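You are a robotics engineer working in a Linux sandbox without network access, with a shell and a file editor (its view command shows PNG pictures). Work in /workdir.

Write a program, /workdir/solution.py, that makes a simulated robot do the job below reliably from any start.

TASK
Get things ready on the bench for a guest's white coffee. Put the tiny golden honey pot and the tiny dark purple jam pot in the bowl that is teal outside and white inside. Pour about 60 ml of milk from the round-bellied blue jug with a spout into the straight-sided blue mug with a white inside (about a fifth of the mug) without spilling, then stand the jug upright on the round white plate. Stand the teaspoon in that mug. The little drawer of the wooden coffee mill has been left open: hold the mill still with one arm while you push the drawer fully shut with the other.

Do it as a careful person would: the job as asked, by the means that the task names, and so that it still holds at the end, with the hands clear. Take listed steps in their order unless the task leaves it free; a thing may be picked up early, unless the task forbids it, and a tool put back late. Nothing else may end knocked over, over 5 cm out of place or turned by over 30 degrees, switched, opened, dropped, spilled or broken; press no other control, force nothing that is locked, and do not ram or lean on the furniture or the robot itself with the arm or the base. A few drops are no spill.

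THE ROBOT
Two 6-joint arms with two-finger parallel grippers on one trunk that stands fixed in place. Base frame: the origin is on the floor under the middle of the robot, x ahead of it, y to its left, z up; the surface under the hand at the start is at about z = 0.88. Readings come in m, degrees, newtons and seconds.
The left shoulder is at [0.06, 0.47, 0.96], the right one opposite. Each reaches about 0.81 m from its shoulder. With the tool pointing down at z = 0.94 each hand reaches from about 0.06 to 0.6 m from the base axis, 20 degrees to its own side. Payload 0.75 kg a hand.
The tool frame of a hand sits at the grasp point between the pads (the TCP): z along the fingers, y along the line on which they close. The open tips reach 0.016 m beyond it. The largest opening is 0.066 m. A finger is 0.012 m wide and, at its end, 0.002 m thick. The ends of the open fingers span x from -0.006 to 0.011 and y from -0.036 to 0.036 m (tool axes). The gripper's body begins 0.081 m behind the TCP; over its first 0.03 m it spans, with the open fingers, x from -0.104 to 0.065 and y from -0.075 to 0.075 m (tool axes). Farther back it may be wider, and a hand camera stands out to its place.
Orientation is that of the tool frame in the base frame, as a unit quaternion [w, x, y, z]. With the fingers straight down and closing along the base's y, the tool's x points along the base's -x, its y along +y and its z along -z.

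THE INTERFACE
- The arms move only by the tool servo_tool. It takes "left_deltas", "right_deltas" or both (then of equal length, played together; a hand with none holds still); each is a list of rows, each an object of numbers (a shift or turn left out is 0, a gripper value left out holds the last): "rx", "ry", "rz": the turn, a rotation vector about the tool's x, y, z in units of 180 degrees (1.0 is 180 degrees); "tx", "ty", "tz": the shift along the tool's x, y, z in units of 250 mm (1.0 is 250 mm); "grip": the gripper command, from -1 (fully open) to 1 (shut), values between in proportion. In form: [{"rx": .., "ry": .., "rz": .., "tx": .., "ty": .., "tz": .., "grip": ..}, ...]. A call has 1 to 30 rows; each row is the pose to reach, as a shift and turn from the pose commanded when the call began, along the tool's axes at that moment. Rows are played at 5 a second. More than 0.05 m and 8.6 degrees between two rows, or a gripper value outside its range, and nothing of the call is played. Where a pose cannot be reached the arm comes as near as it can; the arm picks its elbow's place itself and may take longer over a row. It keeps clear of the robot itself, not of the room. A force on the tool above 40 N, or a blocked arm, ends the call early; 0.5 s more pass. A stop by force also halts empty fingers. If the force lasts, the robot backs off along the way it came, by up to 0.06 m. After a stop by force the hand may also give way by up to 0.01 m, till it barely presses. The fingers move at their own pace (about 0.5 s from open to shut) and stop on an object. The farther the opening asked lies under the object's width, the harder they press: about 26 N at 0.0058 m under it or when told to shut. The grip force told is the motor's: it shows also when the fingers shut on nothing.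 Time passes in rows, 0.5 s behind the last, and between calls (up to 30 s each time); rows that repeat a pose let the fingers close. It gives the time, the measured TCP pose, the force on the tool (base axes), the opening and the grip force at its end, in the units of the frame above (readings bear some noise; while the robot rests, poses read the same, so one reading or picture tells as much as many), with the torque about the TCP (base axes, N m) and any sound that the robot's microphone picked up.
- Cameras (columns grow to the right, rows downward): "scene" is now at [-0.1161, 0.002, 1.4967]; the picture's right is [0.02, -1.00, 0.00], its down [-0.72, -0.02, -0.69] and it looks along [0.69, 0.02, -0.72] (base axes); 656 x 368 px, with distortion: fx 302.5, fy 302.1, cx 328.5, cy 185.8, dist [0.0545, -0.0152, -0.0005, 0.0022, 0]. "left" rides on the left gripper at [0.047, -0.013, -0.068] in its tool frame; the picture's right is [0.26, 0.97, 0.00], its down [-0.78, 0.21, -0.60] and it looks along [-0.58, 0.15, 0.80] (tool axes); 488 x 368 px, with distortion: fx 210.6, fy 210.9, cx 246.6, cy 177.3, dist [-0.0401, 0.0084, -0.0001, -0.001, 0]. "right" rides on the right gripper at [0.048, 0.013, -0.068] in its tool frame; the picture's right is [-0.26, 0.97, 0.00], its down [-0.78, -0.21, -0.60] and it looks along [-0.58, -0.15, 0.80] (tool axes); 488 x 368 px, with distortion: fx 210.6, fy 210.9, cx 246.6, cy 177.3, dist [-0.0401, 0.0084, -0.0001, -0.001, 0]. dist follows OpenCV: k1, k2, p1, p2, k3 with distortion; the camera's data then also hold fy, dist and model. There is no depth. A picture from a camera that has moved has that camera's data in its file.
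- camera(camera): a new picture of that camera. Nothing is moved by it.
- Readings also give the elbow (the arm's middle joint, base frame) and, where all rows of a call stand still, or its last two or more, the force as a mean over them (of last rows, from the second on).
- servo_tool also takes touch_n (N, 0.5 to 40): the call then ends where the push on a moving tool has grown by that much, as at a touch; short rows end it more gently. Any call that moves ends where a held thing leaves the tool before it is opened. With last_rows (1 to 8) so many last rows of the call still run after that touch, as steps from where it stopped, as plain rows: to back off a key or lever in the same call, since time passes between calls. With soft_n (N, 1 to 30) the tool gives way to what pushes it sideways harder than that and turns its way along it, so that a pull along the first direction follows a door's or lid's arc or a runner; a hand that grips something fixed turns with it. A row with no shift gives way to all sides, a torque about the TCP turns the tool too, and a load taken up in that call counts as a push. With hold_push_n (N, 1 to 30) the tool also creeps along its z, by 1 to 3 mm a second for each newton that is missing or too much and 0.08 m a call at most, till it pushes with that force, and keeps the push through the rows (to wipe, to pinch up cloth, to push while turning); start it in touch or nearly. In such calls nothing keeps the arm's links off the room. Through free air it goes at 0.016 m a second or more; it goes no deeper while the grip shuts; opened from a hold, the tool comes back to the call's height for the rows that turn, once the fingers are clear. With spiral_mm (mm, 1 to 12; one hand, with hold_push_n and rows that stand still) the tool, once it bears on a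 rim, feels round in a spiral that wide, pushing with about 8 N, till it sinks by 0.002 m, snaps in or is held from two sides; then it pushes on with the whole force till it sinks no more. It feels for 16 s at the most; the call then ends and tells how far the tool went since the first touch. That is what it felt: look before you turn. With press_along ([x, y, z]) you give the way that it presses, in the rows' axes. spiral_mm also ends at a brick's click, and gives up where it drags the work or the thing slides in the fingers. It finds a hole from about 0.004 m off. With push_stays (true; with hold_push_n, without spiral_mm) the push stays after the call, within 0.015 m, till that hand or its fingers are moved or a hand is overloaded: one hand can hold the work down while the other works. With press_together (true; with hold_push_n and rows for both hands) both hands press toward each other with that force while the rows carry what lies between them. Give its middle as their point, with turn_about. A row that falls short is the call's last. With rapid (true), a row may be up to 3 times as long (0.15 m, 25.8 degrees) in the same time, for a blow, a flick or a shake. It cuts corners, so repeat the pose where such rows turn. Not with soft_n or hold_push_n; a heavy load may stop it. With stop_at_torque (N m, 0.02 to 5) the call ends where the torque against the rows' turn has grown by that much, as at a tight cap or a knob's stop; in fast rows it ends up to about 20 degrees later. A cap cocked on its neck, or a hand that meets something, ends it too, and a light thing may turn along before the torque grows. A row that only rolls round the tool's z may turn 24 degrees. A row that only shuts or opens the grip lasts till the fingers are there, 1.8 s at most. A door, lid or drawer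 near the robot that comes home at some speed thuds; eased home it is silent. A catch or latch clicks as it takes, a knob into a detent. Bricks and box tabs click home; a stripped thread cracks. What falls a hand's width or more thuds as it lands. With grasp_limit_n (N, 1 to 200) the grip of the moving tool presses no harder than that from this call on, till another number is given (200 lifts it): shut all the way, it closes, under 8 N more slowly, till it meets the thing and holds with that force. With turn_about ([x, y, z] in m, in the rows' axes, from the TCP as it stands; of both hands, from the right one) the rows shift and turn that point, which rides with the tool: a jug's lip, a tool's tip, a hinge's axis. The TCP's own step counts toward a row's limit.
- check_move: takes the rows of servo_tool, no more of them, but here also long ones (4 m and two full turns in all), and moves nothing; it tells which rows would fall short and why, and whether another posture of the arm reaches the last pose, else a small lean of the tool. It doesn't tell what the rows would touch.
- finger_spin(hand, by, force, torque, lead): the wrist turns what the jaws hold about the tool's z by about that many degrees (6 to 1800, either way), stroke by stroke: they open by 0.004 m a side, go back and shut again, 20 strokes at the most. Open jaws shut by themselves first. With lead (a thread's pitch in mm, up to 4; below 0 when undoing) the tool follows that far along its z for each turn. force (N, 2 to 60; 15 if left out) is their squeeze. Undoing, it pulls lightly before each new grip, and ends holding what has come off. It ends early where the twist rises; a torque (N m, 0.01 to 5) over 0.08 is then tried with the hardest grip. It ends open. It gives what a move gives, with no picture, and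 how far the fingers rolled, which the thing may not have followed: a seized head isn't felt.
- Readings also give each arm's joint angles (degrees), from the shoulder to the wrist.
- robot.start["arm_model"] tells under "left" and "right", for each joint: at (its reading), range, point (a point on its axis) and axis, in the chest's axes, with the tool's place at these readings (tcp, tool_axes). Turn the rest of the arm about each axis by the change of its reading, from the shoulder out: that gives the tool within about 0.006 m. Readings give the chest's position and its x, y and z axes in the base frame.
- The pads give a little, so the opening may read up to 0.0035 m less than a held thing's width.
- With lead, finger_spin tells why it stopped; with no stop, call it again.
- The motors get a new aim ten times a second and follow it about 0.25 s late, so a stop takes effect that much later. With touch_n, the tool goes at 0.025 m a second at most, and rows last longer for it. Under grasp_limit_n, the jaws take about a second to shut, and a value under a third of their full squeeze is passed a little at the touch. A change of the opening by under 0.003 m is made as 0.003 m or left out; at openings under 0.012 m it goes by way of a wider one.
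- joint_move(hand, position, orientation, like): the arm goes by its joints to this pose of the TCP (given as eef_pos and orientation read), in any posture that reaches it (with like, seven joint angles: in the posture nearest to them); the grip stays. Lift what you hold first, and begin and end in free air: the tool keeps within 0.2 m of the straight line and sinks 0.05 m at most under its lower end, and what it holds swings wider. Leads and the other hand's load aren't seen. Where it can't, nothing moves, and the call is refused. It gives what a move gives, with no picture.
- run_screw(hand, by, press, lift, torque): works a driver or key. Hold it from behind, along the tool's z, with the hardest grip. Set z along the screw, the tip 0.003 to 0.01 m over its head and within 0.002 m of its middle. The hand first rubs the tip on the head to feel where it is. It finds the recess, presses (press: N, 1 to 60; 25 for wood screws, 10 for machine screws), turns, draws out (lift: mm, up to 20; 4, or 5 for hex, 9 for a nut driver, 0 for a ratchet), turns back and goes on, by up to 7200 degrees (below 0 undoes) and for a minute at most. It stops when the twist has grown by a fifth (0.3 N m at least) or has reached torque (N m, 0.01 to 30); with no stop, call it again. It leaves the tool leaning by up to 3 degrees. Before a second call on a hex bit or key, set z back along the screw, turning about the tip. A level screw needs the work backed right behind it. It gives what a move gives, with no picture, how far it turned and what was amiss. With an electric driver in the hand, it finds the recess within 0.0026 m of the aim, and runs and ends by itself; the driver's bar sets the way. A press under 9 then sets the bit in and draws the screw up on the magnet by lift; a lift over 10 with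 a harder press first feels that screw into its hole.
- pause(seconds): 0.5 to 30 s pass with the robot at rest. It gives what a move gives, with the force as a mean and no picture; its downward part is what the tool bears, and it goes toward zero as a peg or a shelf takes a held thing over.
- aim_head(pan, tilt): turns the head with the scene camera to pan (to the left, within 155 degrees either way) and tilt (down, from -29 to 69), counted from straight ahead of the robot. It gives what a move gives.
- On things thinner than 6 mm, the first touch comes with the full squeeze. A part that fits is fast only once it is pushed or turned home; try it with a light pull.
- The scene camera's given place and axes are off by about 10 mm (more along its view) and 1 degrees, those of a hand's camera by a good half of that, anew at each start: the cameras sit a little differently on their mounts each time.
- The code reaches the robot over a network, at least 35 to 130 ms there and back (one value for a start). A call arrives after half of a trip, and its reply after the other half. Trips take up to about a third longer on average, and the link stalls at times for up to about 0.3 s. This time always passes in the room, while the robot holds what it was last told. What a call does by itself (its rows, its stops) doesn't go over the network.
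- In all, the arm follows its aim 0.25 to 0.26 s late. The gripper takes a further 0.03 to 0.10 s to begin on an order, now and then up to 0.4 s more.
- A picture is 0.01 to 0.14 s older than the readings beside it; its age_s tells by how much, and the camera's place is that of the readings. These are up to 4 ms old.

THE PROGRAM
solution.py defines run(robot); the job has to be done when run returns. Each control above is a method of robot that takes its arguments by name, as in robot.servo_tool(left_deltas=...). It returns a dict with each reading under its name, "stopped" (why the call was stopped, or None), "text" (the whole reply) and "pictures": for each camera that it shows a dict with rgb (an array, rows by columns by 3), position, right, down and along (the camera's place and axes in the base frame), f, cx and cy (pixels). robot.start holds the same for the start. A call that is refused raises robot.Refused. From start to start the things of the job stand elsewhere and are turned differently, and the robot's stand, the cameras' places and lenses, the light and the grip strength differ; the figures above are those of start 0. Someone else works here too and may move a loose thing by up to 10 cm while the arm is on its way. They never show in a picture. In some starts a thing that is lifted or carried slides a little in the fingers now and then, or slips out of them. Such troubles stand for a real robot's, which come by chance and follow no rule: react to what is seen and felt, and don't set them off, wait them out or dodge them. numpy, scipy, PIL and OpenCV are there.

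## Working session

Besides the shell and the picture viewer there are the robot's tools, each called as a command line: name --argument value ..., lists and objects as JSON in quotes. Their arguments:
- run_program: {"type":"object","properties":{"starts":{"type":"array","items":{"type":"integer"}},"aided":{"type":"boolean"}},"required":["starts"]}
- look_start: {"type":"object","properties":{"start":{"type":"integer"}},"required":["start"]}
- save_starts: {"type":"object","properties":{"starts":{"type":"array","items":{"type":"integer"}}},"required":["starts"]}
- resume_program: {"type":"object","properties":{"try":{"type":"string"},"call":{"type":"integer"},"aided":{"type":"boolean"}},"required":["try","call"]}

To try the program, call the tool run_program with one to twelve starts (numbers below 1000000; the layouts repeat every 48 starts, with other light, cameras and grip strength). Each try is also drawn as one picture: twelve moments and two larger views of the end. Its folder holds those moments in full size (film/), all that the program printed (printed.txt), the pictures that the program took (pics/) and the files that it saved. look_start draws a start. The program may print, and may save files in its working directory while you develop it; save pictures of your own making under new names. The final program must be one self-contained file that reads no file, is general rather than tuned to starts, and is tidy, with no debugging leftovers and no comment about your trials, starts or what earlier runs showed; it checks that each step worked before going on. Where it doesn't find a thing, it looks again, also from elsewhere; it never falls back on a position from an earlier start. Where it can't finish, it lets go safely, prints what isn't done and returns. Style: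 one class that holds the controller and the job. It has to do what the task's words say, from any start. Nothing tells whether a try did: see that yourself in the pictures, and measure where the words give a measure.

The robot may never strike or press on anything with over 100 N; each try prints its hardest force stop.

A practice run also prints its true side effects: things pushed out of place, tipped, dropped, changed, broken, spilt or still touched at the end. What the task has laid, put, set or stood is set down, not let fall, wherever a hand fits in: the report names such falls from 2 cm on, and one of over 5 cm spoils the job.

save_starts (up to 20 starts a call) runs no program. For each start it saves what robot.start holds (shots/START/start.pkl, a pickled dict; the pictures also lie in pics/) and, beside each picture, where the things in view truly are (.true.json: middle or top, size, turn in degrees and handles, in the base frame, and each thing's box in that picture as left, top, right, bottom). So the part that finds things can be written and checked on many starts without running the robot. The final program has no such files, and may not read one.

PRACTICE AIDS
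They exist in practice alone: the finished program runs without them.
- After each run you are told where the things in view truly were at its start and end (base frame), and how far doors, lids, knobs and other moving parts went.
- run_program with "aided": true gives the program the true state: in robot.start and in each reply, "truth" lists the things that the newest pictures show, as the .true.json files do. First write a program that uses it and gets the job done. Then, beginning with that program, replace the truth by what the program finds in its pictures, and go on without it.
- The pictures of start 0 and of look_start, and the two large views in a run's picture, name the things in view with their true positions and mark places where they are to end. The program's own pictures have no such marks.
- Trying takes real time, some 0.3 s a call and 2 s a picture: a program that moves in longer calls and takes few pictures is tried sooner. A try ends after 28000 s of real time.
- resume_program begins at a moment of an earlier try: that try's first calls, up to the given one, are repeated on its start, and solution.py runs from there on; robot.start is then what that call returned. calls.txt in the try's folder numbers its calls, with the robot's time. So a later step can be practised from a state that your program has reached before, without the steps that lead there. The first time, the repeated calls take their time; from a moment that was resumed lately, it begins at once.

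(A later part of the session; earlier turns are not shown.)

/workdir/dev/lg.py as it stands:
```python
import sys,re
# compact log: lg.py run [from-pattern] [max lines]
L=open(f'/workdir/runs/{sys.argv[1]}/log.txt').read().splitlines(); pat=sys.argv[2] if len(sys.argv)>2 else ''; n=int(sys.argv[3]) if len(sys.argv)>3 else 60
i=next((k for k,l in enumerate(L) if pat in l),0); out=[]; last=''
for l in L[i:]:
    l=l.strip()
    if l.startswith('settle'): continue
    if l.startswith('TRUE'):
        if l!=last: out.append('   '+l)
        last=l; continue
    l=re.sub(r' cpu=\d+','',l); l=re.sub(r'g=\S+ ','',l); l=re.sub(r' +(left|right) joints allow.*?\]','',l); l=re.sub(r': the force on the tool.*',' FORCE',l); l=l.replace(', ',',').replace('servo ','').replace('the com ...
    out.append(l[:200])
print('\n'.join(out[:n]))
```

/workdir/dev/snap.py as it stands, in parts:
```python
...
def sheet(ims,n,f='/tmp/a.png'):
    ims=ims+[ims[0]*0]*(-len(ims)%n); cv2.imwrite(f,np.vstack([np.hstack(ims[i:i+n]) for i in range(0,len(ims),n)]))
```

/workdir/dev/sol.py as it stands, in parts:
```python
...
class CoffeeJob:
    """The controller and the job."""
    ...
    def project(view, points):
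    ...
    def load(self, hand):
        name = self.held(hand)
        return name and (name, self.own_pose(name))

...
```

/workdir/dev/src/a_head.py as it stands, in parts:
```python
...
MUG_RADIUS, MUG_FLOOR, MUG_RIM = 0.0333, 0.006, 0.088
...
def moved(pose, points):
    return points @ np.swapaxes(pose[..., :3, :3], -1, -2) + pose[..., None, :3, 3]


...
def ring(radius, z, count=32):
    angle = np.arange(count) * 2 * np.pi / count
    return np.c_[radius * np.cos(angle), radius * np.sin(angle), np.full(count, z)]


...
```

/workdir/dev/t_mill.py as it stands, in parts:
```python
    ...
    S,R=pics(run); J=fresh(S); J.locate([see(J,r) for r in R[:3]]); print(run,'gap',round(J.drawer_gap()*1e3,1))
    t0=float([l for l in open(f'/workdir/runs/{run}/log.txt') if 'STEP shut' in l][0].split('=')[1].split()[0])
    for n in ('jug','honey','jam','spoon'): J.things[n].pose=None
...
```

```bash
cd /workdir/dev; cat > t_milk.py <<'EOF'
from snap import *
rows=[]
for run in sys.argv[1:]:
    R=[r for r in pickle.load(open(f'/workdir/runs/{run}/rec.pkl','rb')) if r[0]=='milk'][-4:]
    ml=[l.split()[-1] for l in open(f'/workdir/runs/{run}/log.txt') if 'portion' in l][-4:]
    ims=[]
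    for (_,lens,pose,poses,hid),m in zip(R,ml):
        v=Record(lens=lens,pose=pose,back=np.linalg.inv(pose)); mug=poses['mug']
        c=CoffeeJob.project(v,moved(mug,np.array([[0,0,.07]])))[0]; r=np.ptp(CoffeeJob.project(v,moved(mug,ring(.039,.088))),axis=0).max(); S=270; z=S/r/1.15
        im=cv2.warpAffine(np.ascontiguousarray(lens['rgb'][:,:,::-1]),np.c_[np.eye(2)*z,S/2-c*z],(S,S),flags=cv2.INTER_CUBIC)
        for q in CoffeeJob.project(v,moved(mug,ring(MUG_RADIUS,MUG_FLOOR+float(m)/3484,24))): cv2.circle(im,tuple(np.int32((q-c)*z+S/2)),1,(0,0,255),-1)
        cv2.putText(im,run[-3:]+' '+m,(2,16),0,.6,(0,255,255),2); ims.append(im)
    rows+=[ims[0]*0]*(4-len(ims))+ims
sheet(rows,8)
EOF
python3 t_milk.py 037_start{202,207,200,204,209,210}; grep MILK ../runs/037_start20[27]/log.txt | cut -c 20-130; python3 lg.py 037_start205 "mill plan" 18 | cut -c1-110
```

```text
2/log.txt:  MILK [43] level 6.0 ml 0 strength 0.023 lowest 6.0 clear 1.00 tilt 34.2
2/log.txt:  MILK [46] level 6.0 ml 0 strength 0.019 lowest 6.0 clear 1.00 tilt 33.2
2/log.txt:  MILK [49] level 6.5 ml 2 strength 0.048 lowest 6.0 clear 1.00 tilt 32.9
2/log.txt:  MILK [52] level 11.0 ml 17 strength 0.048 lowest 6.0 clear 1.00 tilt 36.0
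2/log.txt:  MILK [55] level 24.0 ml 63 strength 0.053 lowest 6.0 clear 1.00 tilt 27.5
7/log.txt:  MILK [73] level 6.0 ml 0 strength 0.029 lowest 6.0 clear 1.00 tilt 34.9
7/log.txt:  MILK [76] level 8.5 ml 9 strength 0.066 lowest 6.0 clear 1.00 tilt 34.5
7/log.txt:  MILK [79] level 10.5 ml 16 strength 0.062 lowest 6.0 clear 1.00 tilt 31.8
7/log.txt:  MILK [82] level 24.5 ml 64 strength 0.059 lowest 6.0 clear 1.00 tilt 31.6
t=173.6 mill plan 0.0223 right [[-0.458,-0.276,-0.845],[0.03,0.045,0.167]] 0.0 [90. 50.  0.  0.]
#145 r n=16 t=179.3 p=[0.4849,-0.1105,1.0986] w=0.034 F=[-14.9,-11.7,-10.1] q=[37,21,59,10,70,-131]
[69] t=179.3 right
#147 r n=2 t=180.4 p=[0.4979,-0.0979,1.0681] w=0.034 F=[3.2,1.9,6.1] q=[37,25,59,10,67,-132]
[70] t=180.4 right
#149 r n=2 t=181.5 p=[0.508,-0.0844,1.0449] w=0.034 F=[-15.0,-12.3,-5.7] q=[38,28,59,10,64,-132]
#150 r n=1 t=182.3 p=[0.5057,-0.0849,1.041] w=0.034 F=[-1.6,-0.2,3.2] q=[38,28,59,10,64,-132]
#151 r n=1 t=183.0 p=[0.5074,-0.0842,1.0415] w=0.034 F=[12.5,8.0,4.4] q=[38,28,59,10,64,-131]
#152 r n=1 t=183.8 p=[0.5063,-0.0855,1.0404] w=0.034 F=[-0.1,0.9,-5.9] q=[38,28,59,10,64,-131]
[71] t=183.8 right
#154 r n=1 t=184.7 p=[0.5082,-0.0845,1.0454] w=0.034 F=[5.2,3.6,-3.3] q=[38,28,58,10,64,-131]
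#155 r n=1 t=185.5 p=[0.5091,-0.0854,1.0448] w=0.034 F=[20.7,14.8,6.2] q=[38,28,59,10,64,-132]
#156 r n=1 t=186.3 p=[0.5082,-0.0848,1.0433] w=0.034 F=[-10.1,-7.4,-2.9] q=[38,28,59,10,64,-132]
#157 r n=1 t=187.2 p=[0.5082,-0.0848,1.0429] w=0.0 F=[-10.7,-8.5,-4.0] q=[38,28,59,10,64,-132]
t=187.2 gripped mill 0.0 25.6
#158 r n=1 t=188.6 p=[0.5077,-0.0853,1.0424] w=0.034 F=[4.4,2.5,4.2] q=[38,28,59,10,64,-132]
t=188.6 TROUBLE the mill is not between the fingers
#159 r n=1 t=190.0 p=[0.5072,-0.0856,1.0422] w=0.0541 F=[-12.1,-8.3,-7.5] q=[38,28,59,10,64,-132]
```

View /tmp/a.png

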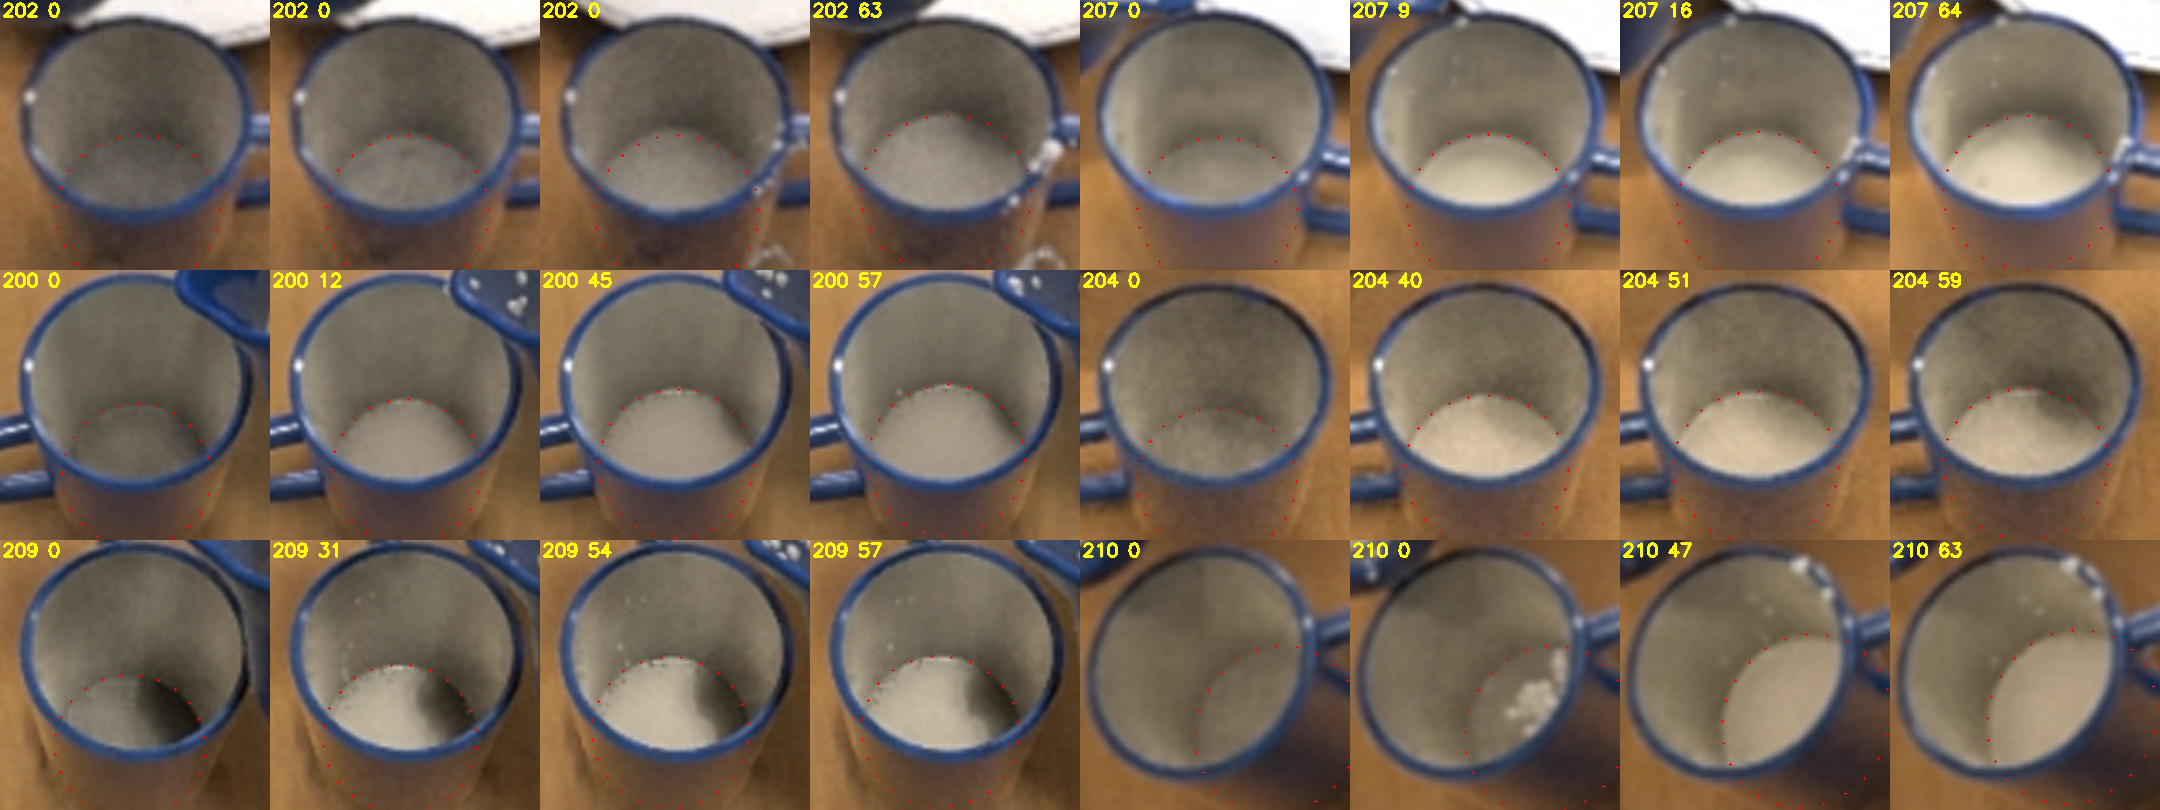

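```bash
cd /workdir/dev; wc -l src/*; cat src/a_head.py src/b_state.py src/c_vision.py
```

```text
  213 src/a_head.py
  132 src/b_state.py
  471 src/c_vision.py
  301 src/d_motion.py
  187 src/e_handling.py
  457 src/f_job.py
 1761 total
"""Get the bench ready for a guest's white coffee with a two-armed robot.

Every thing of the job is a small 3-D model. Its outline is fitted to the pictures, and one
Kalman filter holds the things' poses together with the errors of the cameras and the arms.
Grasps and paths are chosen by inverse kinematics and a clearance check on those models.
Lengths are in metres and angles in radians unless a name or a comment says otherwise.
"""
from itertools import product
from types import SimpleNamespace as Record

import cv2
import numpy as np
from scipy.sparse.csgraph import dijkstra
from scipy.spatial.transform import Rotation

MM = 0.001
DEG = np.pi / 180
BENCH = 0.88
HANDS = ("left", "right")

# The arms. Joint angles are kept in the right arm's sense of turning.
SHOULDER = {"left": np.array([0.06, 0.47, 0.96]), "right": np.array([0.06, -0.47, 0.96])}
SENSE = {"left": np.array([-1, 1, 1, -1, 1, -1]), "right": np.ones(6)}
UPPER_ARM, ELBOW_SET, FOREARM, HAND = 0.30585, 11.23 * DEG, 0.3, 0.2
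JOINT_LOW = np.array([-170, -100, 18, -168, 12, -171]) * DEG
JOINT_HIGH = np.array([170, 67, 172, 168, 123, 171]) * DEG
OPEN = 0.066
TIP = np.array([0.0025, 0.0, 0.016])

# Balls (x, y, z, radius in mm, tool frame) that cover a finger from its pad, and the hand;
# radii of balls along the forearm from the elbow, and along the upper arm.
FINGER_BALLS = np.array([[2.5, 1, 11, 5], [2.5, 3, 1, 7], [2, 6, -14, 10], [2, 10, -34, 15],
                         [0, 13, -60, 22]]) * MM
HAND_BALLS = np.array([[0, y, -103, 27] for y in (-52, -26, 0, 26, 52)]
                      + [[47, 0, -76, 26], [42, 0, -102, 24], [-82, 0, -108, 30], [-45, 0, -110, 22],
                         [0, 0, -140, 38], [0, 0, -172, 36], [0, 0, -200, 42]]) * MM
LINK_RADII = np.array([60, 50, 40, 32, 32, 38, 35, 35, 40, 55]) * MM

# Outer radius over height (mm) of the round things.
JUG_WALL = [(25, 0), (30, 8), (33.4, 20), (36.7, 33), (36.5, 46), (33.2, 60), (30.6, 70),
            (28.8, 80), (29.6, 90), (30.6, 100)]
JUG_LIP, JUG_LOOP, JUG_DANGLE = np.array([[-0.039, 0.0, 0.1], [0.048, 0.0, 0.05], [0.03, 0.0, -0.052]])
MUG_RADIUS, MUG_FLOOR, MUG_RIM = 0.0333, 0.006, 0.088
HOPPER_RADIUS, HOPPER_RIM = 0.053, 0.165
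MILL_CORNER, MILL_LID, DRAWER_FRONT, DRAWER_TRAVEL = 0.084, 0.104, 0.063, 0.076
BOWL_FLOOR, PLATE_FLOOR = 0.009, 0.005
SPOON_TIP = np.array([0.0227, 0.0, 0.0104])
MILK_ML = 60
REST_TILT = 36 * DEG
ROOM = 0.014


def ramp(x, zero, one):
    return np.clip((x - zero) / (one - zero), 0, 1)


def shift(x=0.0, y=0.0, z=0.0):
    """Pose (or array of poses) that only shifts."""
    x, y, z = np.broadcast_arrays(x, y, z)
    pose = np.tile(np.eye(4), x.shape + (1, 1))
    pose[..., 0, 3], pose[..., 1, 3], pose[..., 2, 3] = x, y, z
    return pose


def turn(axis, angle):
    """Pose (or array of poses) that only turns, about "x", "y" or "z"."""
    i, j = {"x": (1, 2), "y": (2, 0), "z": (0, 1)}[axis]
    pose = np.tile(np.eye(4), np.shape(angle) + (1, 1))
    pose[..., i, i] = pose[..., j, j] = np.cos(angle)
    pose[..., j, i] = np.sin(angle)
    pose[..., i, j] = -np.sin(angle)
    return pose


def nudge(vector):
    """Pose from a shift and a rotation vector."""
    pose = np.eye(4)
    pose[:3, :3] = cv2.Rodrigues(np.array(vector[3:6], float))[0]
    pose[:3, 3] = vector[:3]
    return pose


def pointing(heading, lean, roll=0.0):
    """Tool that leans from straight down toward a heading; it closes level at roll 0 and pi."""
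    return turn("z", heading) @ turn("y", np.pi - np.asarray(lean)) @ turn("z", roll)


def fingertips(x, z, heading, lean, roll):
    """Tool that points so, with the middle of its fingertips at x and z."""
    return shift(x, 0.0, z) @ pointing(heading, lean, roll) @ shift(*-TIP)


def moved(pose, points):
    return points @ np.swapaxes(pose[..., :3, :3], -1, -2) + pose[..., None, :3, 3]


def heading_of(pose):
    return np.arctan2(pose[..., 1, 0] - pose[..., 0, 1], pose[..., 0, 0] + pose[..., 1, 1])


def apart(a, b):
    """Distance and angle between poses."""
    cosine = (np.einsum("...ij,...ij->...", a[..., :3, :3], b[..., :3, :3]) - 1) / 2
    return np.linalg.norm(a[..., :3, 3] - b[..., :3, 3], axis=-1), np.arccos(np.clip(cosine, -1, 1))


def tilt_of(pose):
    return np.arccos(np.clip(pose[2, 2], -1, 1))


def grid(*axes):
    """All combinations of the axes' values, as one flat array for each axis."""
    return np.array(list(product(*axes)), float).T


def ring(radius, z, count=32):
    angle = np.arange(count) * 2 * np.pi / count
    return np.c_[radius * np.cos(angle), radius * np.sin(angle), np.full(count, z)]


def lathe(colour, rings):
    return [(colour, np.r_[low, high]) for low, high in zip(rings, rings[1:])]


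def block(colour, xs, ys, zs):
    return [(colour, np.array(list(product(xs, ys, zs)), float))]


def tube(colour, path, radius):
    ball = np.r_[ring(0.7, -0.7, 8), ring(1, 0, 8), ring(0.7, 0.7, 8), [[0, 0, 1], [0, 0, -1]]]
    return lathe(colour, [ball * radius + point for point in path])


def thing_models():
    """The things of the job, in mm, with their feet at z = 0.

    pieces: convex, coloured point sets in drawing order ("any" hides and has no colour).
    solids: upright rounded boxes (x, y, half x, half y, rounding, bottom, top, wall if hollow).
    balls: balls (x, y, z, radius) that cover the thing while it is carried.
    blob: colour, height and radius of the patch by which the thing is first spotted.
    turns: how many headings to try; a handle, the spoon's bowl and the crank point along x.
    """
    def rings(wall):
        return [ring(*point) for point in wall]

    def pot(colour):
        return Record(
            pieces=lathe(colour, rings([(18.1, 1), (19.6, 32)]))
            + lathe("any", rings([(20.5, 32), (20.5, 40.5)])) + [("white", ring(19.3, 41))],
            solids=[(0, 0, 0, 0, 21, 0, 41)], balls=[(0, 0, 14, 23), (0, 0, 28, 23)],
            blob=("white", 41, 19), turns=1)

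    jug = rings(JUG_WALL)
    for points in jug:
        side = np.arctan2(points[:, 1], -points[:, 0])
        points[:, 0] -= 8.5 * np.exp(-(side / 0.33) ** 2) * ramp(points[:, 2], 70, 100) ** 2
    jug_handle = [(26, 0, 87), (52, 0, 89), (68, 0, 79), (71.4, 0, 62), (59.4, 0, 41.5), (35.5, 0, 24)]
    mug_handle = [(38, 0, 73), (60, 0, 72), (68.3, 0, 64), (69, 0, 36.5), (61, 0, 25), (40, 0, 18)]
    drawer_handle = [(-20, -60, 50), (-20, -80, 50), (-13, -88, 50), (13, -88, 50), (20, -80, 50),
                     (20, -60, 50)]
    models = {
        "plate": Record(
            pieces=[("white", ring(110.2, 18, 48))],
            solids=[(0, 0, 0, 0, 110, 0, 22)], blob=("white", 18, 110), turns=1),
        "bowl": Record(
            pieces=lathe("teal", rings([(30, 0), (49, 12), (59, 28), (66.7, 45), (72, 62)]))
            + [("white", ring(69.5, 62))],
            solids=[(0, 0, 0, 0, 73, 40, 63, 11), (0, 0, 0, 0, 66, 22, 40, 15), (0, 0, 0, 0, 55, 0, 22, 13)],
            blob=("white", 62, 70), turns=1),
        "mug": Record(
            pieces=tube("blue", mug_handle, (4.6, 5.5, 4.6))
            + lathe("blue", rings([(34, 0), (37.6, 6), (38.6, 87.5)])) + [("white", ring(35.2, 87.5))],
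            solids=[(0, 0, 0, 0, 39, 0, 88, 4), (55, 0, 15, 0, 6, 14, 78)],
            blob=("white", 88, 35), turns=24),
        "jug": Record(
            pieces=tube("blue", jug_handle, (3.8, 6.5, 3.8)) + lathe("blue", jug)
            + [("any", ring(25, 100))],
            solids=[(0, 0, 0, 0, 37, 0, 64), (-4, 0, 4, 0, 31, 64, 100), (50, 0, 19, 0, 7, 20, 94)],
            balls=[(0, 0, 21, 33), (0, 0, 40, 37), (0, 0, 62, 32), (0, 0, 85, 33), (56, 0, 74, 21), (50, 0, 44, 20)],
            blob=("blue", 55, 45), turns=24),
        "mill": Record(
            pieces=block("wood", (-74, 74), (-74, 74), (0, 10))
            + block("wood", (-59.3, 59.3), (-59.3, 59.3), (10, 99))
            + block("wood", (-66.5, 66.5), (-66.5, 66.5), (99, 108.3))
            + lathe("any", rings([(16, 112), (42.7, 129), (53.5, 165)])) + [("gold", ring(53.5, 165))]
            + tube("any", [(0, 60, 110), (0, 60, 180), (0, 0, 188), (0, 0, 198), (85, 0, 198)], 7)
            + tube("any", [(85, 0, 210), (85, 0, 238)], 13),
            solids=[(0, 0, 75, 75, 0, 0, 11), (0, 0, 60, 60, 0, 0, 99), (0, 0, 67, 67, 0, 99, 109),
                    (0, 60, 0, 0, 7, 109, 190), (0, 30, 0, 30, 7, 178, 194), (0, 0, 0, 0, 9, 109, 206),
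                    (42, 0, 42, 0, 8, 191, 205), (85, 0, 0, 0, 14, 200, 255),
                    (0, 0, 0, 0, 54, 150, 165, 4), (0, 0, 0, 0, 49, 125, 150, 5)],
            blob=("wood", 60, 80), turns=24),
        "drawer": Record(
            pieces=block("wood", (-43.9, 43.9), (-57.5, 0), (21.7, 72.3))
            + tube("any", drawer_handle, 4),
            solids=[(0, -29, 44, 29, 0, 21, 73), (0, -75, 21, 14, 4, 45, 55)], blob=None, turns=1),
        "honey": pot("gold"),
        "jam": pot("purple"),
        "spoon": Record(
            pieces=[("steel", np.array([[-116.4, -4.4, 3], [-116.4, 4.4, 3], [-22, -2.1, 13], [-22, 2.1, 13]])),
                    ("steel", ring(1, 10.4) * (22.7, 14, 1))],
            solids=[(-46, 0, 58, 0, 13, 0, 14)],
            balls=[(7, 0, 8, 16), (-8, 0, 8, 15)] + [(x, 0, 8, 8) for x in range(-30, -115, -14)],
            blob=("steel", 10, 16), turns=48),
    }
    for name, model in models.items():
        model.sure = 0.3
        model.pieces = [(colour, points * MM) for colour, points in model.pieces]
        model.solids = np.array([(solid + (0,))[:8] for solid in model.solids]) * MM
        model.balls = np.array(getattr(model, "balls", [])) * MM
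    return models


class CoffeeJob:
    """The controller and the job."""

    def __init__(self, robot):
        self.robot = robot
        self.now = robot.start
        self.random = np.random.default_rng(0)
        self.things = thing_models()
        self.clutter = None
        self.bench_front = np.inf
        self.bench_colour = {}
        self.mount = {}
        self.last_view = {}
        self.uncalibrated = set(HANDS)
        self.doubted = set()
        self.troubled = False
        self.command = {}
        self.opening = {hand: OPEN for hand in HANDS}
        self.least_width = {}
        self.rising = {hand: np.ones(6, bool) for hand in HANDS}
        self.trim = {hand: np.zeros((2, 6)) for hand in HANDS}
        self.stretched = 43 * DEG
        self.poured = Record(ml=0.0, last=0.0, tilt=46 * DEG)

        def spread(shift_mm, turn_deg):
            return np.r_[np.broadcast_to(shift_mm, 3) * MM, np.broadcast_to(turn_deg, 3) * DEG]

        blocks = {"scene": spread((6, 6, 12), 0.8)}
        for hand in HANDS:
            blocks[hand] = spread((4.5, 4.5, 7), 0.5)
            blocks[hand + " base"] = spread(2.5, 0.5)
            blocks[hand + " joints"] = np.array([0.8, 0.7, 0.8, 2.5, 1.8, 1.5]) * DEG
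        for name, thing in self.things.items():
            blocks[name] = spread(1, 1)
            thing.pose, thing.holder = None, None
        self.slot = {name: np.arange(6 * i, 6 * i + 6) for i, name in enumerate(blocks)}
        self.state = np.zeros(6 * len(blocks))
        self.covariance = np.diag(np.concatenate(list(blocks.values())) ** 2)

    # ------------------------------------------------------------------ kinematics and state

    def joints(self, hand):
        return np.delete(self.now[hand + "_joint angles"], 2) * DEG * SENSE[hand]

    def width(self, hand):
        return self.now[hand + "_width"]

    @staticmethod
    def links(base, q):
        """Elbow frame and tool pose of an arm that stands on a base pose."""
        elbow = base @ turn("z", q[..., 0]) @ turn("y", q[..., 1] + ELBOW_SET) @ shift(z=UPPER_ARM)
        elbow = elbow @ turn("y", q[..., 2] - ELBOW_SET)
        wrist = elbow @ shift(z=FOREARM) @ turn("z", q[..., 3]) @ turn("y", q[..., 4])
        return elbow, wrist @ turn("z", q[..., 5]) @ shift(z=HAND)

    def read_tool(self, hand, q):
        """Tool pose as the robot itself reckons it."""
        return self.links(shift(*SHOULDER[hand]), q)[1]

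    def base(self, hand):
        return shift(*SHOULDER[hand]) @ nudge(self.state[self.slot[hand + " base"]])

    def tool(self, hand, q=None):
        """True tool pose at the joint readings q, by the calibration so far."""
        q = self.joints(hand) if q is None else q
        return self.links(self.base(hand), q + self.state[self.slot[hand + " joints"]])[1]

    def solve(self, hand, poses):
        """Joint readings that give true tool poses; NaN where the arm doesn't reach."""
        local = np.linalg.inv(self.base(hand)) @ poses
        x, y, z = np.moveaxis((local @ shift(z=-HAND))[..., :3, 3], -1, 0)
        square = x * x + y * y + z * z
        bend = np.arccos(np.clip((square - UPPER_ARM ** 2 - FOREARM ** 2) / (2 * UPPER_ARM * FOREARM), -1, 1))
        lift = np.arctan2(np.hypot(x, y), z) - np.arctan2(FOREARM * np.sin(bend), UPPER_ARM + FOREARM * np.cos(bend))
        waist = np.arctan2(y, x)
        wrist = turn("y", -lift - bend) @ turn("z", -waist) @ local
        q = np.stack([waist, lift - ELBOW_SET, bend + ELBOW_SET,
                      np.arctan2(wrist[..., 1, 2], wrist[..., 0, 2]),
                      np.arccos(np.clip(wrist[..., 2, 2], -1, 1)),
                      np.arctan2(wrist[..., 2, 1], -wrist[..., 2, 0])], -1)
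        q = q - self.state[self.slot[hand + " joints"]]
        return np.where(((q > JOINT_LOW) & (q < JOINT_HIGH)).all(-1, keepdims=True), q, np.nan)

    def known(self):
        return [name for name, thing in self.things.items()
                if thing.pose is not None and self.things.get(thing.holder, thing).pose is not None]

    def own_pose(self, name):
        """A thing's pose in the frame of what holds it: the room, a hand or another thing."""
        return self.things[name].pose @ nudge(self.state[self.slot[name]])

    def frame(self, holder):
        return np.eye(4) if holder is None else self.tool(holder) if holder in HANDS else self.pose(holder)

    def pose(self, name):
        return self.frame(self.things[name].holder) @ self.own_pose(name)

    def held(self, hand):
        return next((name for name in self.known() if self.things[name].holder == hand), None)

    def assume(self, name, pose, shift_mm, turn_deg, holder=None):
        """Start a thing's estimate anew, with these spreads along and about its own axes."""
        self.things[name].pose, self.things[name].holder = pose, holder
        slot = self.slot[name]
        self.state[slot] = self.covariance[slot] = self.covariance[:, slot] = 0
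        self.loosen(name, shift_mm, turn_deg)

    def forget(self, name):
        self.things[name].pose = self.things[name].holder = None

    def loosen(self, name, shift_mm, turn_deg):
        spread = np.r_[np.broadcast_to(shift_mm, 3) * MM, np.broadcast_to(turn_deg, 3) * DEG]
        self.covariance[self.slot[name], self.slot[name]] += spread ** 2 + 1e-12
< truncated lines 335-579 >
...:, :-12] - sums[:, 12:] + sums[:, 7:-5]) / 5
        steps, rows = steps[6:-6], np.arange(len(pixels))
        merit = np.minimum(slope, 1.5) * np.clip(drop + 0.15, 0, 0.7) * np.exp(-0.8 * (steps / reach) ** 2)
        best = np.clip(merit.argmax(1), 1, len(steps) - 2)
        for _ in range(2):
            best = np.clip(best + np.argmax([slope[rows, best + k] for k in (-1, 0, 1)], 0) - 1, 1, len(steps) - 2)
        before, peak, after = (slope[rows, best + k] for k in (-1, 0, 1))
        offset = steps[best] + 0.25 * np.clip((before - after) / np.minimum(before - 2 * peak + after, -1e-6), -1, 1)
        return pixels + normals * offset[:, None], ramp(peak, 0.15, 0.5) * ramp(drop[rows, best], 0.02, 0.35)

    def slopes(self, view, names, points, normals):
        """How far points of things move along their picture normals with each entry of the state."""
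        here = self.project(view, points)
        push = np.stack([((self.project(view, points + step * 1e-5) - here) * normals).sum(1) for step in np.eye(3)], 1) / 1e-5
        push = np.c_[push, np.cross(points, push)]
        result = -push @ self.sensitivity(lambda: self.camera_pose(view), self.blocks_of(view.camera))
        for name in np.unique(names):
            if name == "fingers":
                own = self.sensitivity(lambda: self.tool(view.camera), self.blocks_of(view.camera))
            else:
                own = self.sensitivity(lambda: self.pose(name), self.blocks_of(name))
            result[names == name] += push[names == name] @ own
        return result

    def correct(self, view, prior, slopes, misses, weights, tolerance):
        """Robust Kalman step from the prior state; gives the new covariance and what is still missed."""
        misses = misses + slopes @ (self.state - prior)
        step = self.state - prior
        for width in (4, 2, 1.3, 1, 1):
            trust = weights / (1 + ((misses - slopes @ step) / (tolerance * width)) ** 2)
            gain = np.eye(len(prior)) + self.covariance @ (slopes.T @ (slopes * trust[:, None]))
            step = np.linalg.solve(gain, self.covariance @ (slopes.T @ (trust * misses)))
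        self.state = prior + step
        self.aim(view)
        return np.linalg.solve(gain, self.covariance), misses - slopes @ step

    def spot(self, view, names):
        """Match things near where they are expected: their marks in the picture, and those that are gone."""
        hidden = self.screen(view, fingers="fingers" not in names)
        ranges = self.ranges(view, self.known())
        marks, gone = [], []
        for name in names:
            if name == "fingers":
                groups = [(self.finger_hulls(view, side), hidden) for side in (1, -1)]
            else:
                hulls = self.scenery(view, ["mill", "drawer"] if name == "mill" else [name])
                groups = [(hulls, hidden | (ranges < min(hull.range for hull in hulls) - 1e-4))] if hulls else []
            for hulls, covered in groups:
                if not hulls:
                    continue
                point = np.mean([hull.points.mean(0) for hull in hulls[:1 if name == "fingers" else None]], 0)
                slopes = self.slopes(view, np.array([name] * 2), np.array([point] * 2), np.eye(2))
                reach = np.clip(3 * np.sqrt(np.diag(slopes @ self.covariance @ slopes.T).max()) + 3, 5, 50)
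                fit = self.match(view, hulls, reach, covered)
                if (fit.share > 0.3 or fit.area > 5000) and fit.score > 0.38:
                    size = np.ptp(np.concatenate([hull.pixels for hull in hulls]), axis=0).min()
                    marks.append(Record(name=name, slopes=slopes, step=fit.step, score=fit.score,
                                        spread=(1.5 + 0.03 * min(size, 150)) / fit.share))
                elif fit.share > 0.6 and fit.score < 0.25:
                    gone.append(name)
                self.debug("spot", view, name, fit.step.round(), round(fit.score, 2), round(fit.share, 2), round(reach))
        return marks, gone

    def fit(self, view, marks, prior):
        """Move the state from the prior to the marks and on to the edges; gives its covariance and how well things fit."""
        self.state = prior.copy()
        spread = np.repeat([mark.spread for mark in marks], 2)
        self.correct(view, prior, np.concatenate([mark.slopes for mark in marks]),
                     np.concatenate([mark.step for mark in marks]), spread ** -2, 2 * spread)
        spotted = [mark.name for mark in marks]
        spotted += ["drawer"] * ("mill" in spotted)
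        hidden = self.screen(view, fingers="fingers" not in spotted)
        for reach in (8, 4, 3):
            if "fingers" in spotted:
                hulls = self.finger_hulls(view, 1) + self.finger_hulls(view, -1)
            else:
                hulls = self.scenery(view, [name for name in self.known() if name not in view.gone])
            for hull in hulls:
                hull.colour = hull.colour if hull.name in spotted else "any"
            index, points, pixels, normals = self.outline(view, hulls, hidden)
            if len(index) < 8:
                self.state = prior
                return self.covariance, {}
            owners, colours = (np.array([getattr(hull, key) for hull in hulls])[index] for key in ("name", "colour"))
            found, trust = self.edges(view, colours, pixels, normals, reach)
            noise = np.hypot(0.4, 0.4 * MM * view.lens["f"] / moved(view.back, points)[:, 2])
            names, group, counts = np.unique(owners, return_inverse=True, return_counts=True)
            weights = trust * np.minimum(0.5, 14 / counts[group]) / noise ** 2
            covariance, left = self.correct(view, prior, self.slopes(view, owners, points, normals),
                                            ((found - self.project(view, points)) * normals).sum(1),
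                                            weights, noise * (0.5 + reach / 4))
        shares = np.bincount(group, (trust > 0.2) & (np.abs(left) < 2 * noise + 0.5)) / counts
        return (covariance + covariance.T) / 2, dict(zip(names[counts > 8].tolist(), shares[counts > 8]))

    def register(self, view, names=None):
        """Fit the expected things to a view and update the state; notes which were seen or are gone."""
        if names is None:
            names = [name for name in self.known() if self.things[name].holder in (None,) + HANDS]
        prior = self.state.copy()
        self.aim(view)
        marks, view.gone = self.spot(view, names)
        view.seen = {}
        while marks:
            covariance, seen = self.fit(view, marks, prior)
            misfits = [mark for mark in marks if seen.get(mark.name, 1) < np.clip(1 - mark.score, 0.2, 0.35)]
            if not misfits:
                self.covariance, view.seen = covariance, seen
                break
            worst = min(misfits, key=lambda mark: mark.score)
            marks, self.state = [mark for mark in marks if mark is not worst], prior
            view.gone.append(worst.name)
        self.aim(view)
        self.debug("register", view)
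        return view

    def calibrate(self, view):
        """Find where a hand's camera sits from its open fingers, unless that is known or they fit badly."""
        if view.camera in self.uncalibrated and self.width(view.camera) > 0.9 * OPEN:
            state, covariance = self.state.copy(), self.covariance.copy()
            if self.register(view, ["fingers"]).seen.get("fingers", 0) > 0.75:
                self.uncalibrated.remove(view.camera)
            else:
                self.state, self.covariance = state, covariance
                self.aim(view)

    def others(self, name):
        return [other for other in self.known() if name not in (other, self.things[other].holder)]

    def misleading(self, view, name):
        """The pixels that tell nothing about a thing: the robot's, and those of things that look alike."""
        self.aim(view)
        alike = [other for other in self.others(name) if name == "spoon" or {name, other} == {"jug", "mug"}]
        return self.screen(view) | (cv2.dilate(np.uint8(self.ranges(view, alike) < 9), np.ones((5, 5))) > 0)

    def trial(self, views, name):
        """A function that matches a standing thing to the views at a place and heading, and tells how it fits."""
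        thing = self.things[name]
        pieces = thing.pieces[:6] if name == "mill" else thing.pieces
        if name == "mill":
            pieces = [("wood", moved(self.own_pose("drawer"), self.things["drawer"].pieces[0][1]))] + pieces
        covers = [(self.misleading(view, name), self.ranges(view, self.others(name))) for view in views]

        def attempt(place, angle, reach):
            pose = shift(place[0], place[1], BENCH) @ turn("z", angle)
            corners = moved(shift(place[0], place[1], BENCH + thing.blob[1] * MM), np.eye(3) * (MM, MM, 0))
            sums = np.array([0, 0, 0, 0, 1e-6])
            for view, (hidden, ranges) in zip(views, covers):
                here = self.project(view, corners)
                per_metre = (here[:2] - here[2]).T / MM
                size = np.linalg.norm(per_metre) / 1.4 + 1
                fit = self.match(view, self.hulls(view, name, pose, pieces), min(reach * size, 60),
                                 hidden | (ranges < self.range_to(view, name, pose)))
                step = np.clip(np.linalg.lstsq(per_metre, fit.step, rcond=None)[0], -2 * reach, 2 * reach)
                weight = fit.share ** 2 * min(size / 400, 1.5)
                sums += weight * np.r_[step, fit.score, 0, 1]
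                sums[3] += fit.explained / (size * thing.blob[2] * MM) ** 2
            score = sums[2] / (sums[4] + 0.15)
            return Record(place=place[:2] + sums[:2] / sums[4], angle=angle, score=score, explained=sums[3],
                          merit=sums[2] if name == "spoon" else score + 0.3 * sums[3])

        return attempt

    def stand(self, name, place, angle, doubt_mm=20):
        """Take a thing to be standing on the bench about there."""
        self.assume(name, shift(place[0], place[1], BENCH) @ turn("z", angle), (doubt_mm, doubt_mm, 0.2),
                    (0.05, 0.05, 12 if self.things[name].turns > 1 else 0))

    def set_drawer(self, gap):
        self.assume("drawer", shift(y=-gap), (0, 2, 0), 0, holder="mill")

    def drawer_gap(self):
        return -self.own_pose("drawer")[1, 3]

    def measure_drawer(self, views):
        """Find the gap by which the drawer stands open, as the one that explains the views best."""
        mill, gaps, merits = self.pose("mill"), np.arange(0, DRAWER_TRAVEL, 0.003), []
        for gap in gaps:
            self.set_drawer(gap)
            merits.append(self.trial(views, "mill")(mill[:2, 3], heading_of(mill), 0).explained)
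        self.debug("drawer", (np.array(merits) - max(merits)).round(2))
        self.set_drawer(gaps[np.argmax(merits)] + 0.003)
        for view in views:
            self.register(view, ["mill"])

    def blobs(self, views, name):
        """The likeliest places on the bench for a thing, by patches of its colour in the views."""
        colour, height, radius = self.things[name].blob
        xs, ys = np.arange(0.14, 0.72, 0.005), np.arange(-0.6, 0.62, 0.005)
        places = np.c_[grid(xs, ys).T, np.full(len(xs) * len(ys), BENCH + height * MM)]
        strength, weights = 0.0, 0.3
        for view in views:
            clear = np.float32(~self.misleading(view, name))
            pixels = self.project(view, places).reshape(len(xs), len(ys), 2)
            amount, bench = (self.sample(view.maps[key] * clear, pixels) for key in (colour, "bench"))
            patch = cv2.GaussianBlur(amount, (0, 0), radius / 9) - cv2.GaussianBlur(amount, (0, 0), radius / 4)
            strength += patch * (cv2.GaussianBlur(bench, (0, 0), 7) ** 2 if radius < 30 else 1)
            weights += cv2.GaussianBlur(self.sample(clear, pixels), (0, 0), 2)
        strength /= weights
        peaks = ((strength >= cv2.dilate(strength, np.ones((7, 7)))) & (strength > 0.003)).ravel()
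        places = places[peaks][np.argsort(-strength.ravel()[peaks])]
        return places[self.distance(places * (1, 1, 0) + (0, 0, BENCH + 0.012), self.others(name), clutter=False) > 0.008]

    def search(self, views, name):
        """Look for a thing standing anywhere on the bench; tells whether it was found."""
        thing, attempt, fits = self.things[name], self.trial(views, name), []
        for place in self.blobs(views, name)[:12 if thing.turns == 1 else 7]:
            angles = np.arange(0, thing.turns, 2) * 2 * np.pi / thing.turns
            fit = max((attempt(place, angle, 0.008 + 0.4 * thing.blob[2] * MM) for angle in angles), key=lambda f: f.merit)
            angles = fit.angle + np.arange(-3, 4) * np.pi / thing.turns if thing.turns > 1 else angles
            fits.append(max((attempt(fit.place, angle, 0.006) for angle in angles), key=lambda f: f.merit))
            self.debug("candidate", name, round(fits[-1].score, 2), round(fits[-1].merit, 2), fits[-1].place.round(3), round(fits[-1].angle / DEG))
        best = max(fits, key=lambda f: f.score, default=None)
        if best is None or best.score < thing.sure:
            return False
        self.stand(name, best.place, best.angle)
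        return True

    def orient(self, views, name):
        """Try all headings of a fitted thing on the views, and fit it anew if another is better."""
        pose, attempt = self.pose(name), self.trial(views, name)
        angles = heading_of(pose) + np.arange(36) * 10 * DEG
        merits = np.array([attempt(pose[:2, 3], angle, 0).explained for angle in angles])
        self.debug("orient", name, round(angles[0] / DEG), (merits - merits[0]).round(2))
        if merits.max() > merits[0] + 0.05:
            self.stand(name, pose[:2, 3], angles[merits.argmax()], 6)
            for view in views:
                self.register(view, [name])

    def locate(self, views):
        """Find whatever is unknown or has moved, in a view of the head and views of the hands."""
        for name in self.register(views[0]).gone:
            self.things[name].pose = None
        lost = [name for name, thing in self.things.items() if thing.pose is None and thing.blob]
        large = [name for name in lost if self.things[name].blob[2] > 30]
        if "mill" in lost:
            self.set_drawer(0.75 * DRAWER_TRAVEL)
        for names, usable in ((large, views[:1]), (lost, views)):
            found = [name for name in names if self.things[name].pose is None and self.search(usable, name)]
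            self.register(views[0], found)
            for view in views[1:]:
                self.register(view)
            for name in set(found) & set(large):
                if self.things[name].turns > 1:
                    self.orient(views, name)
        if "mill" in self.known():
            self.measure_drawer(views)
```

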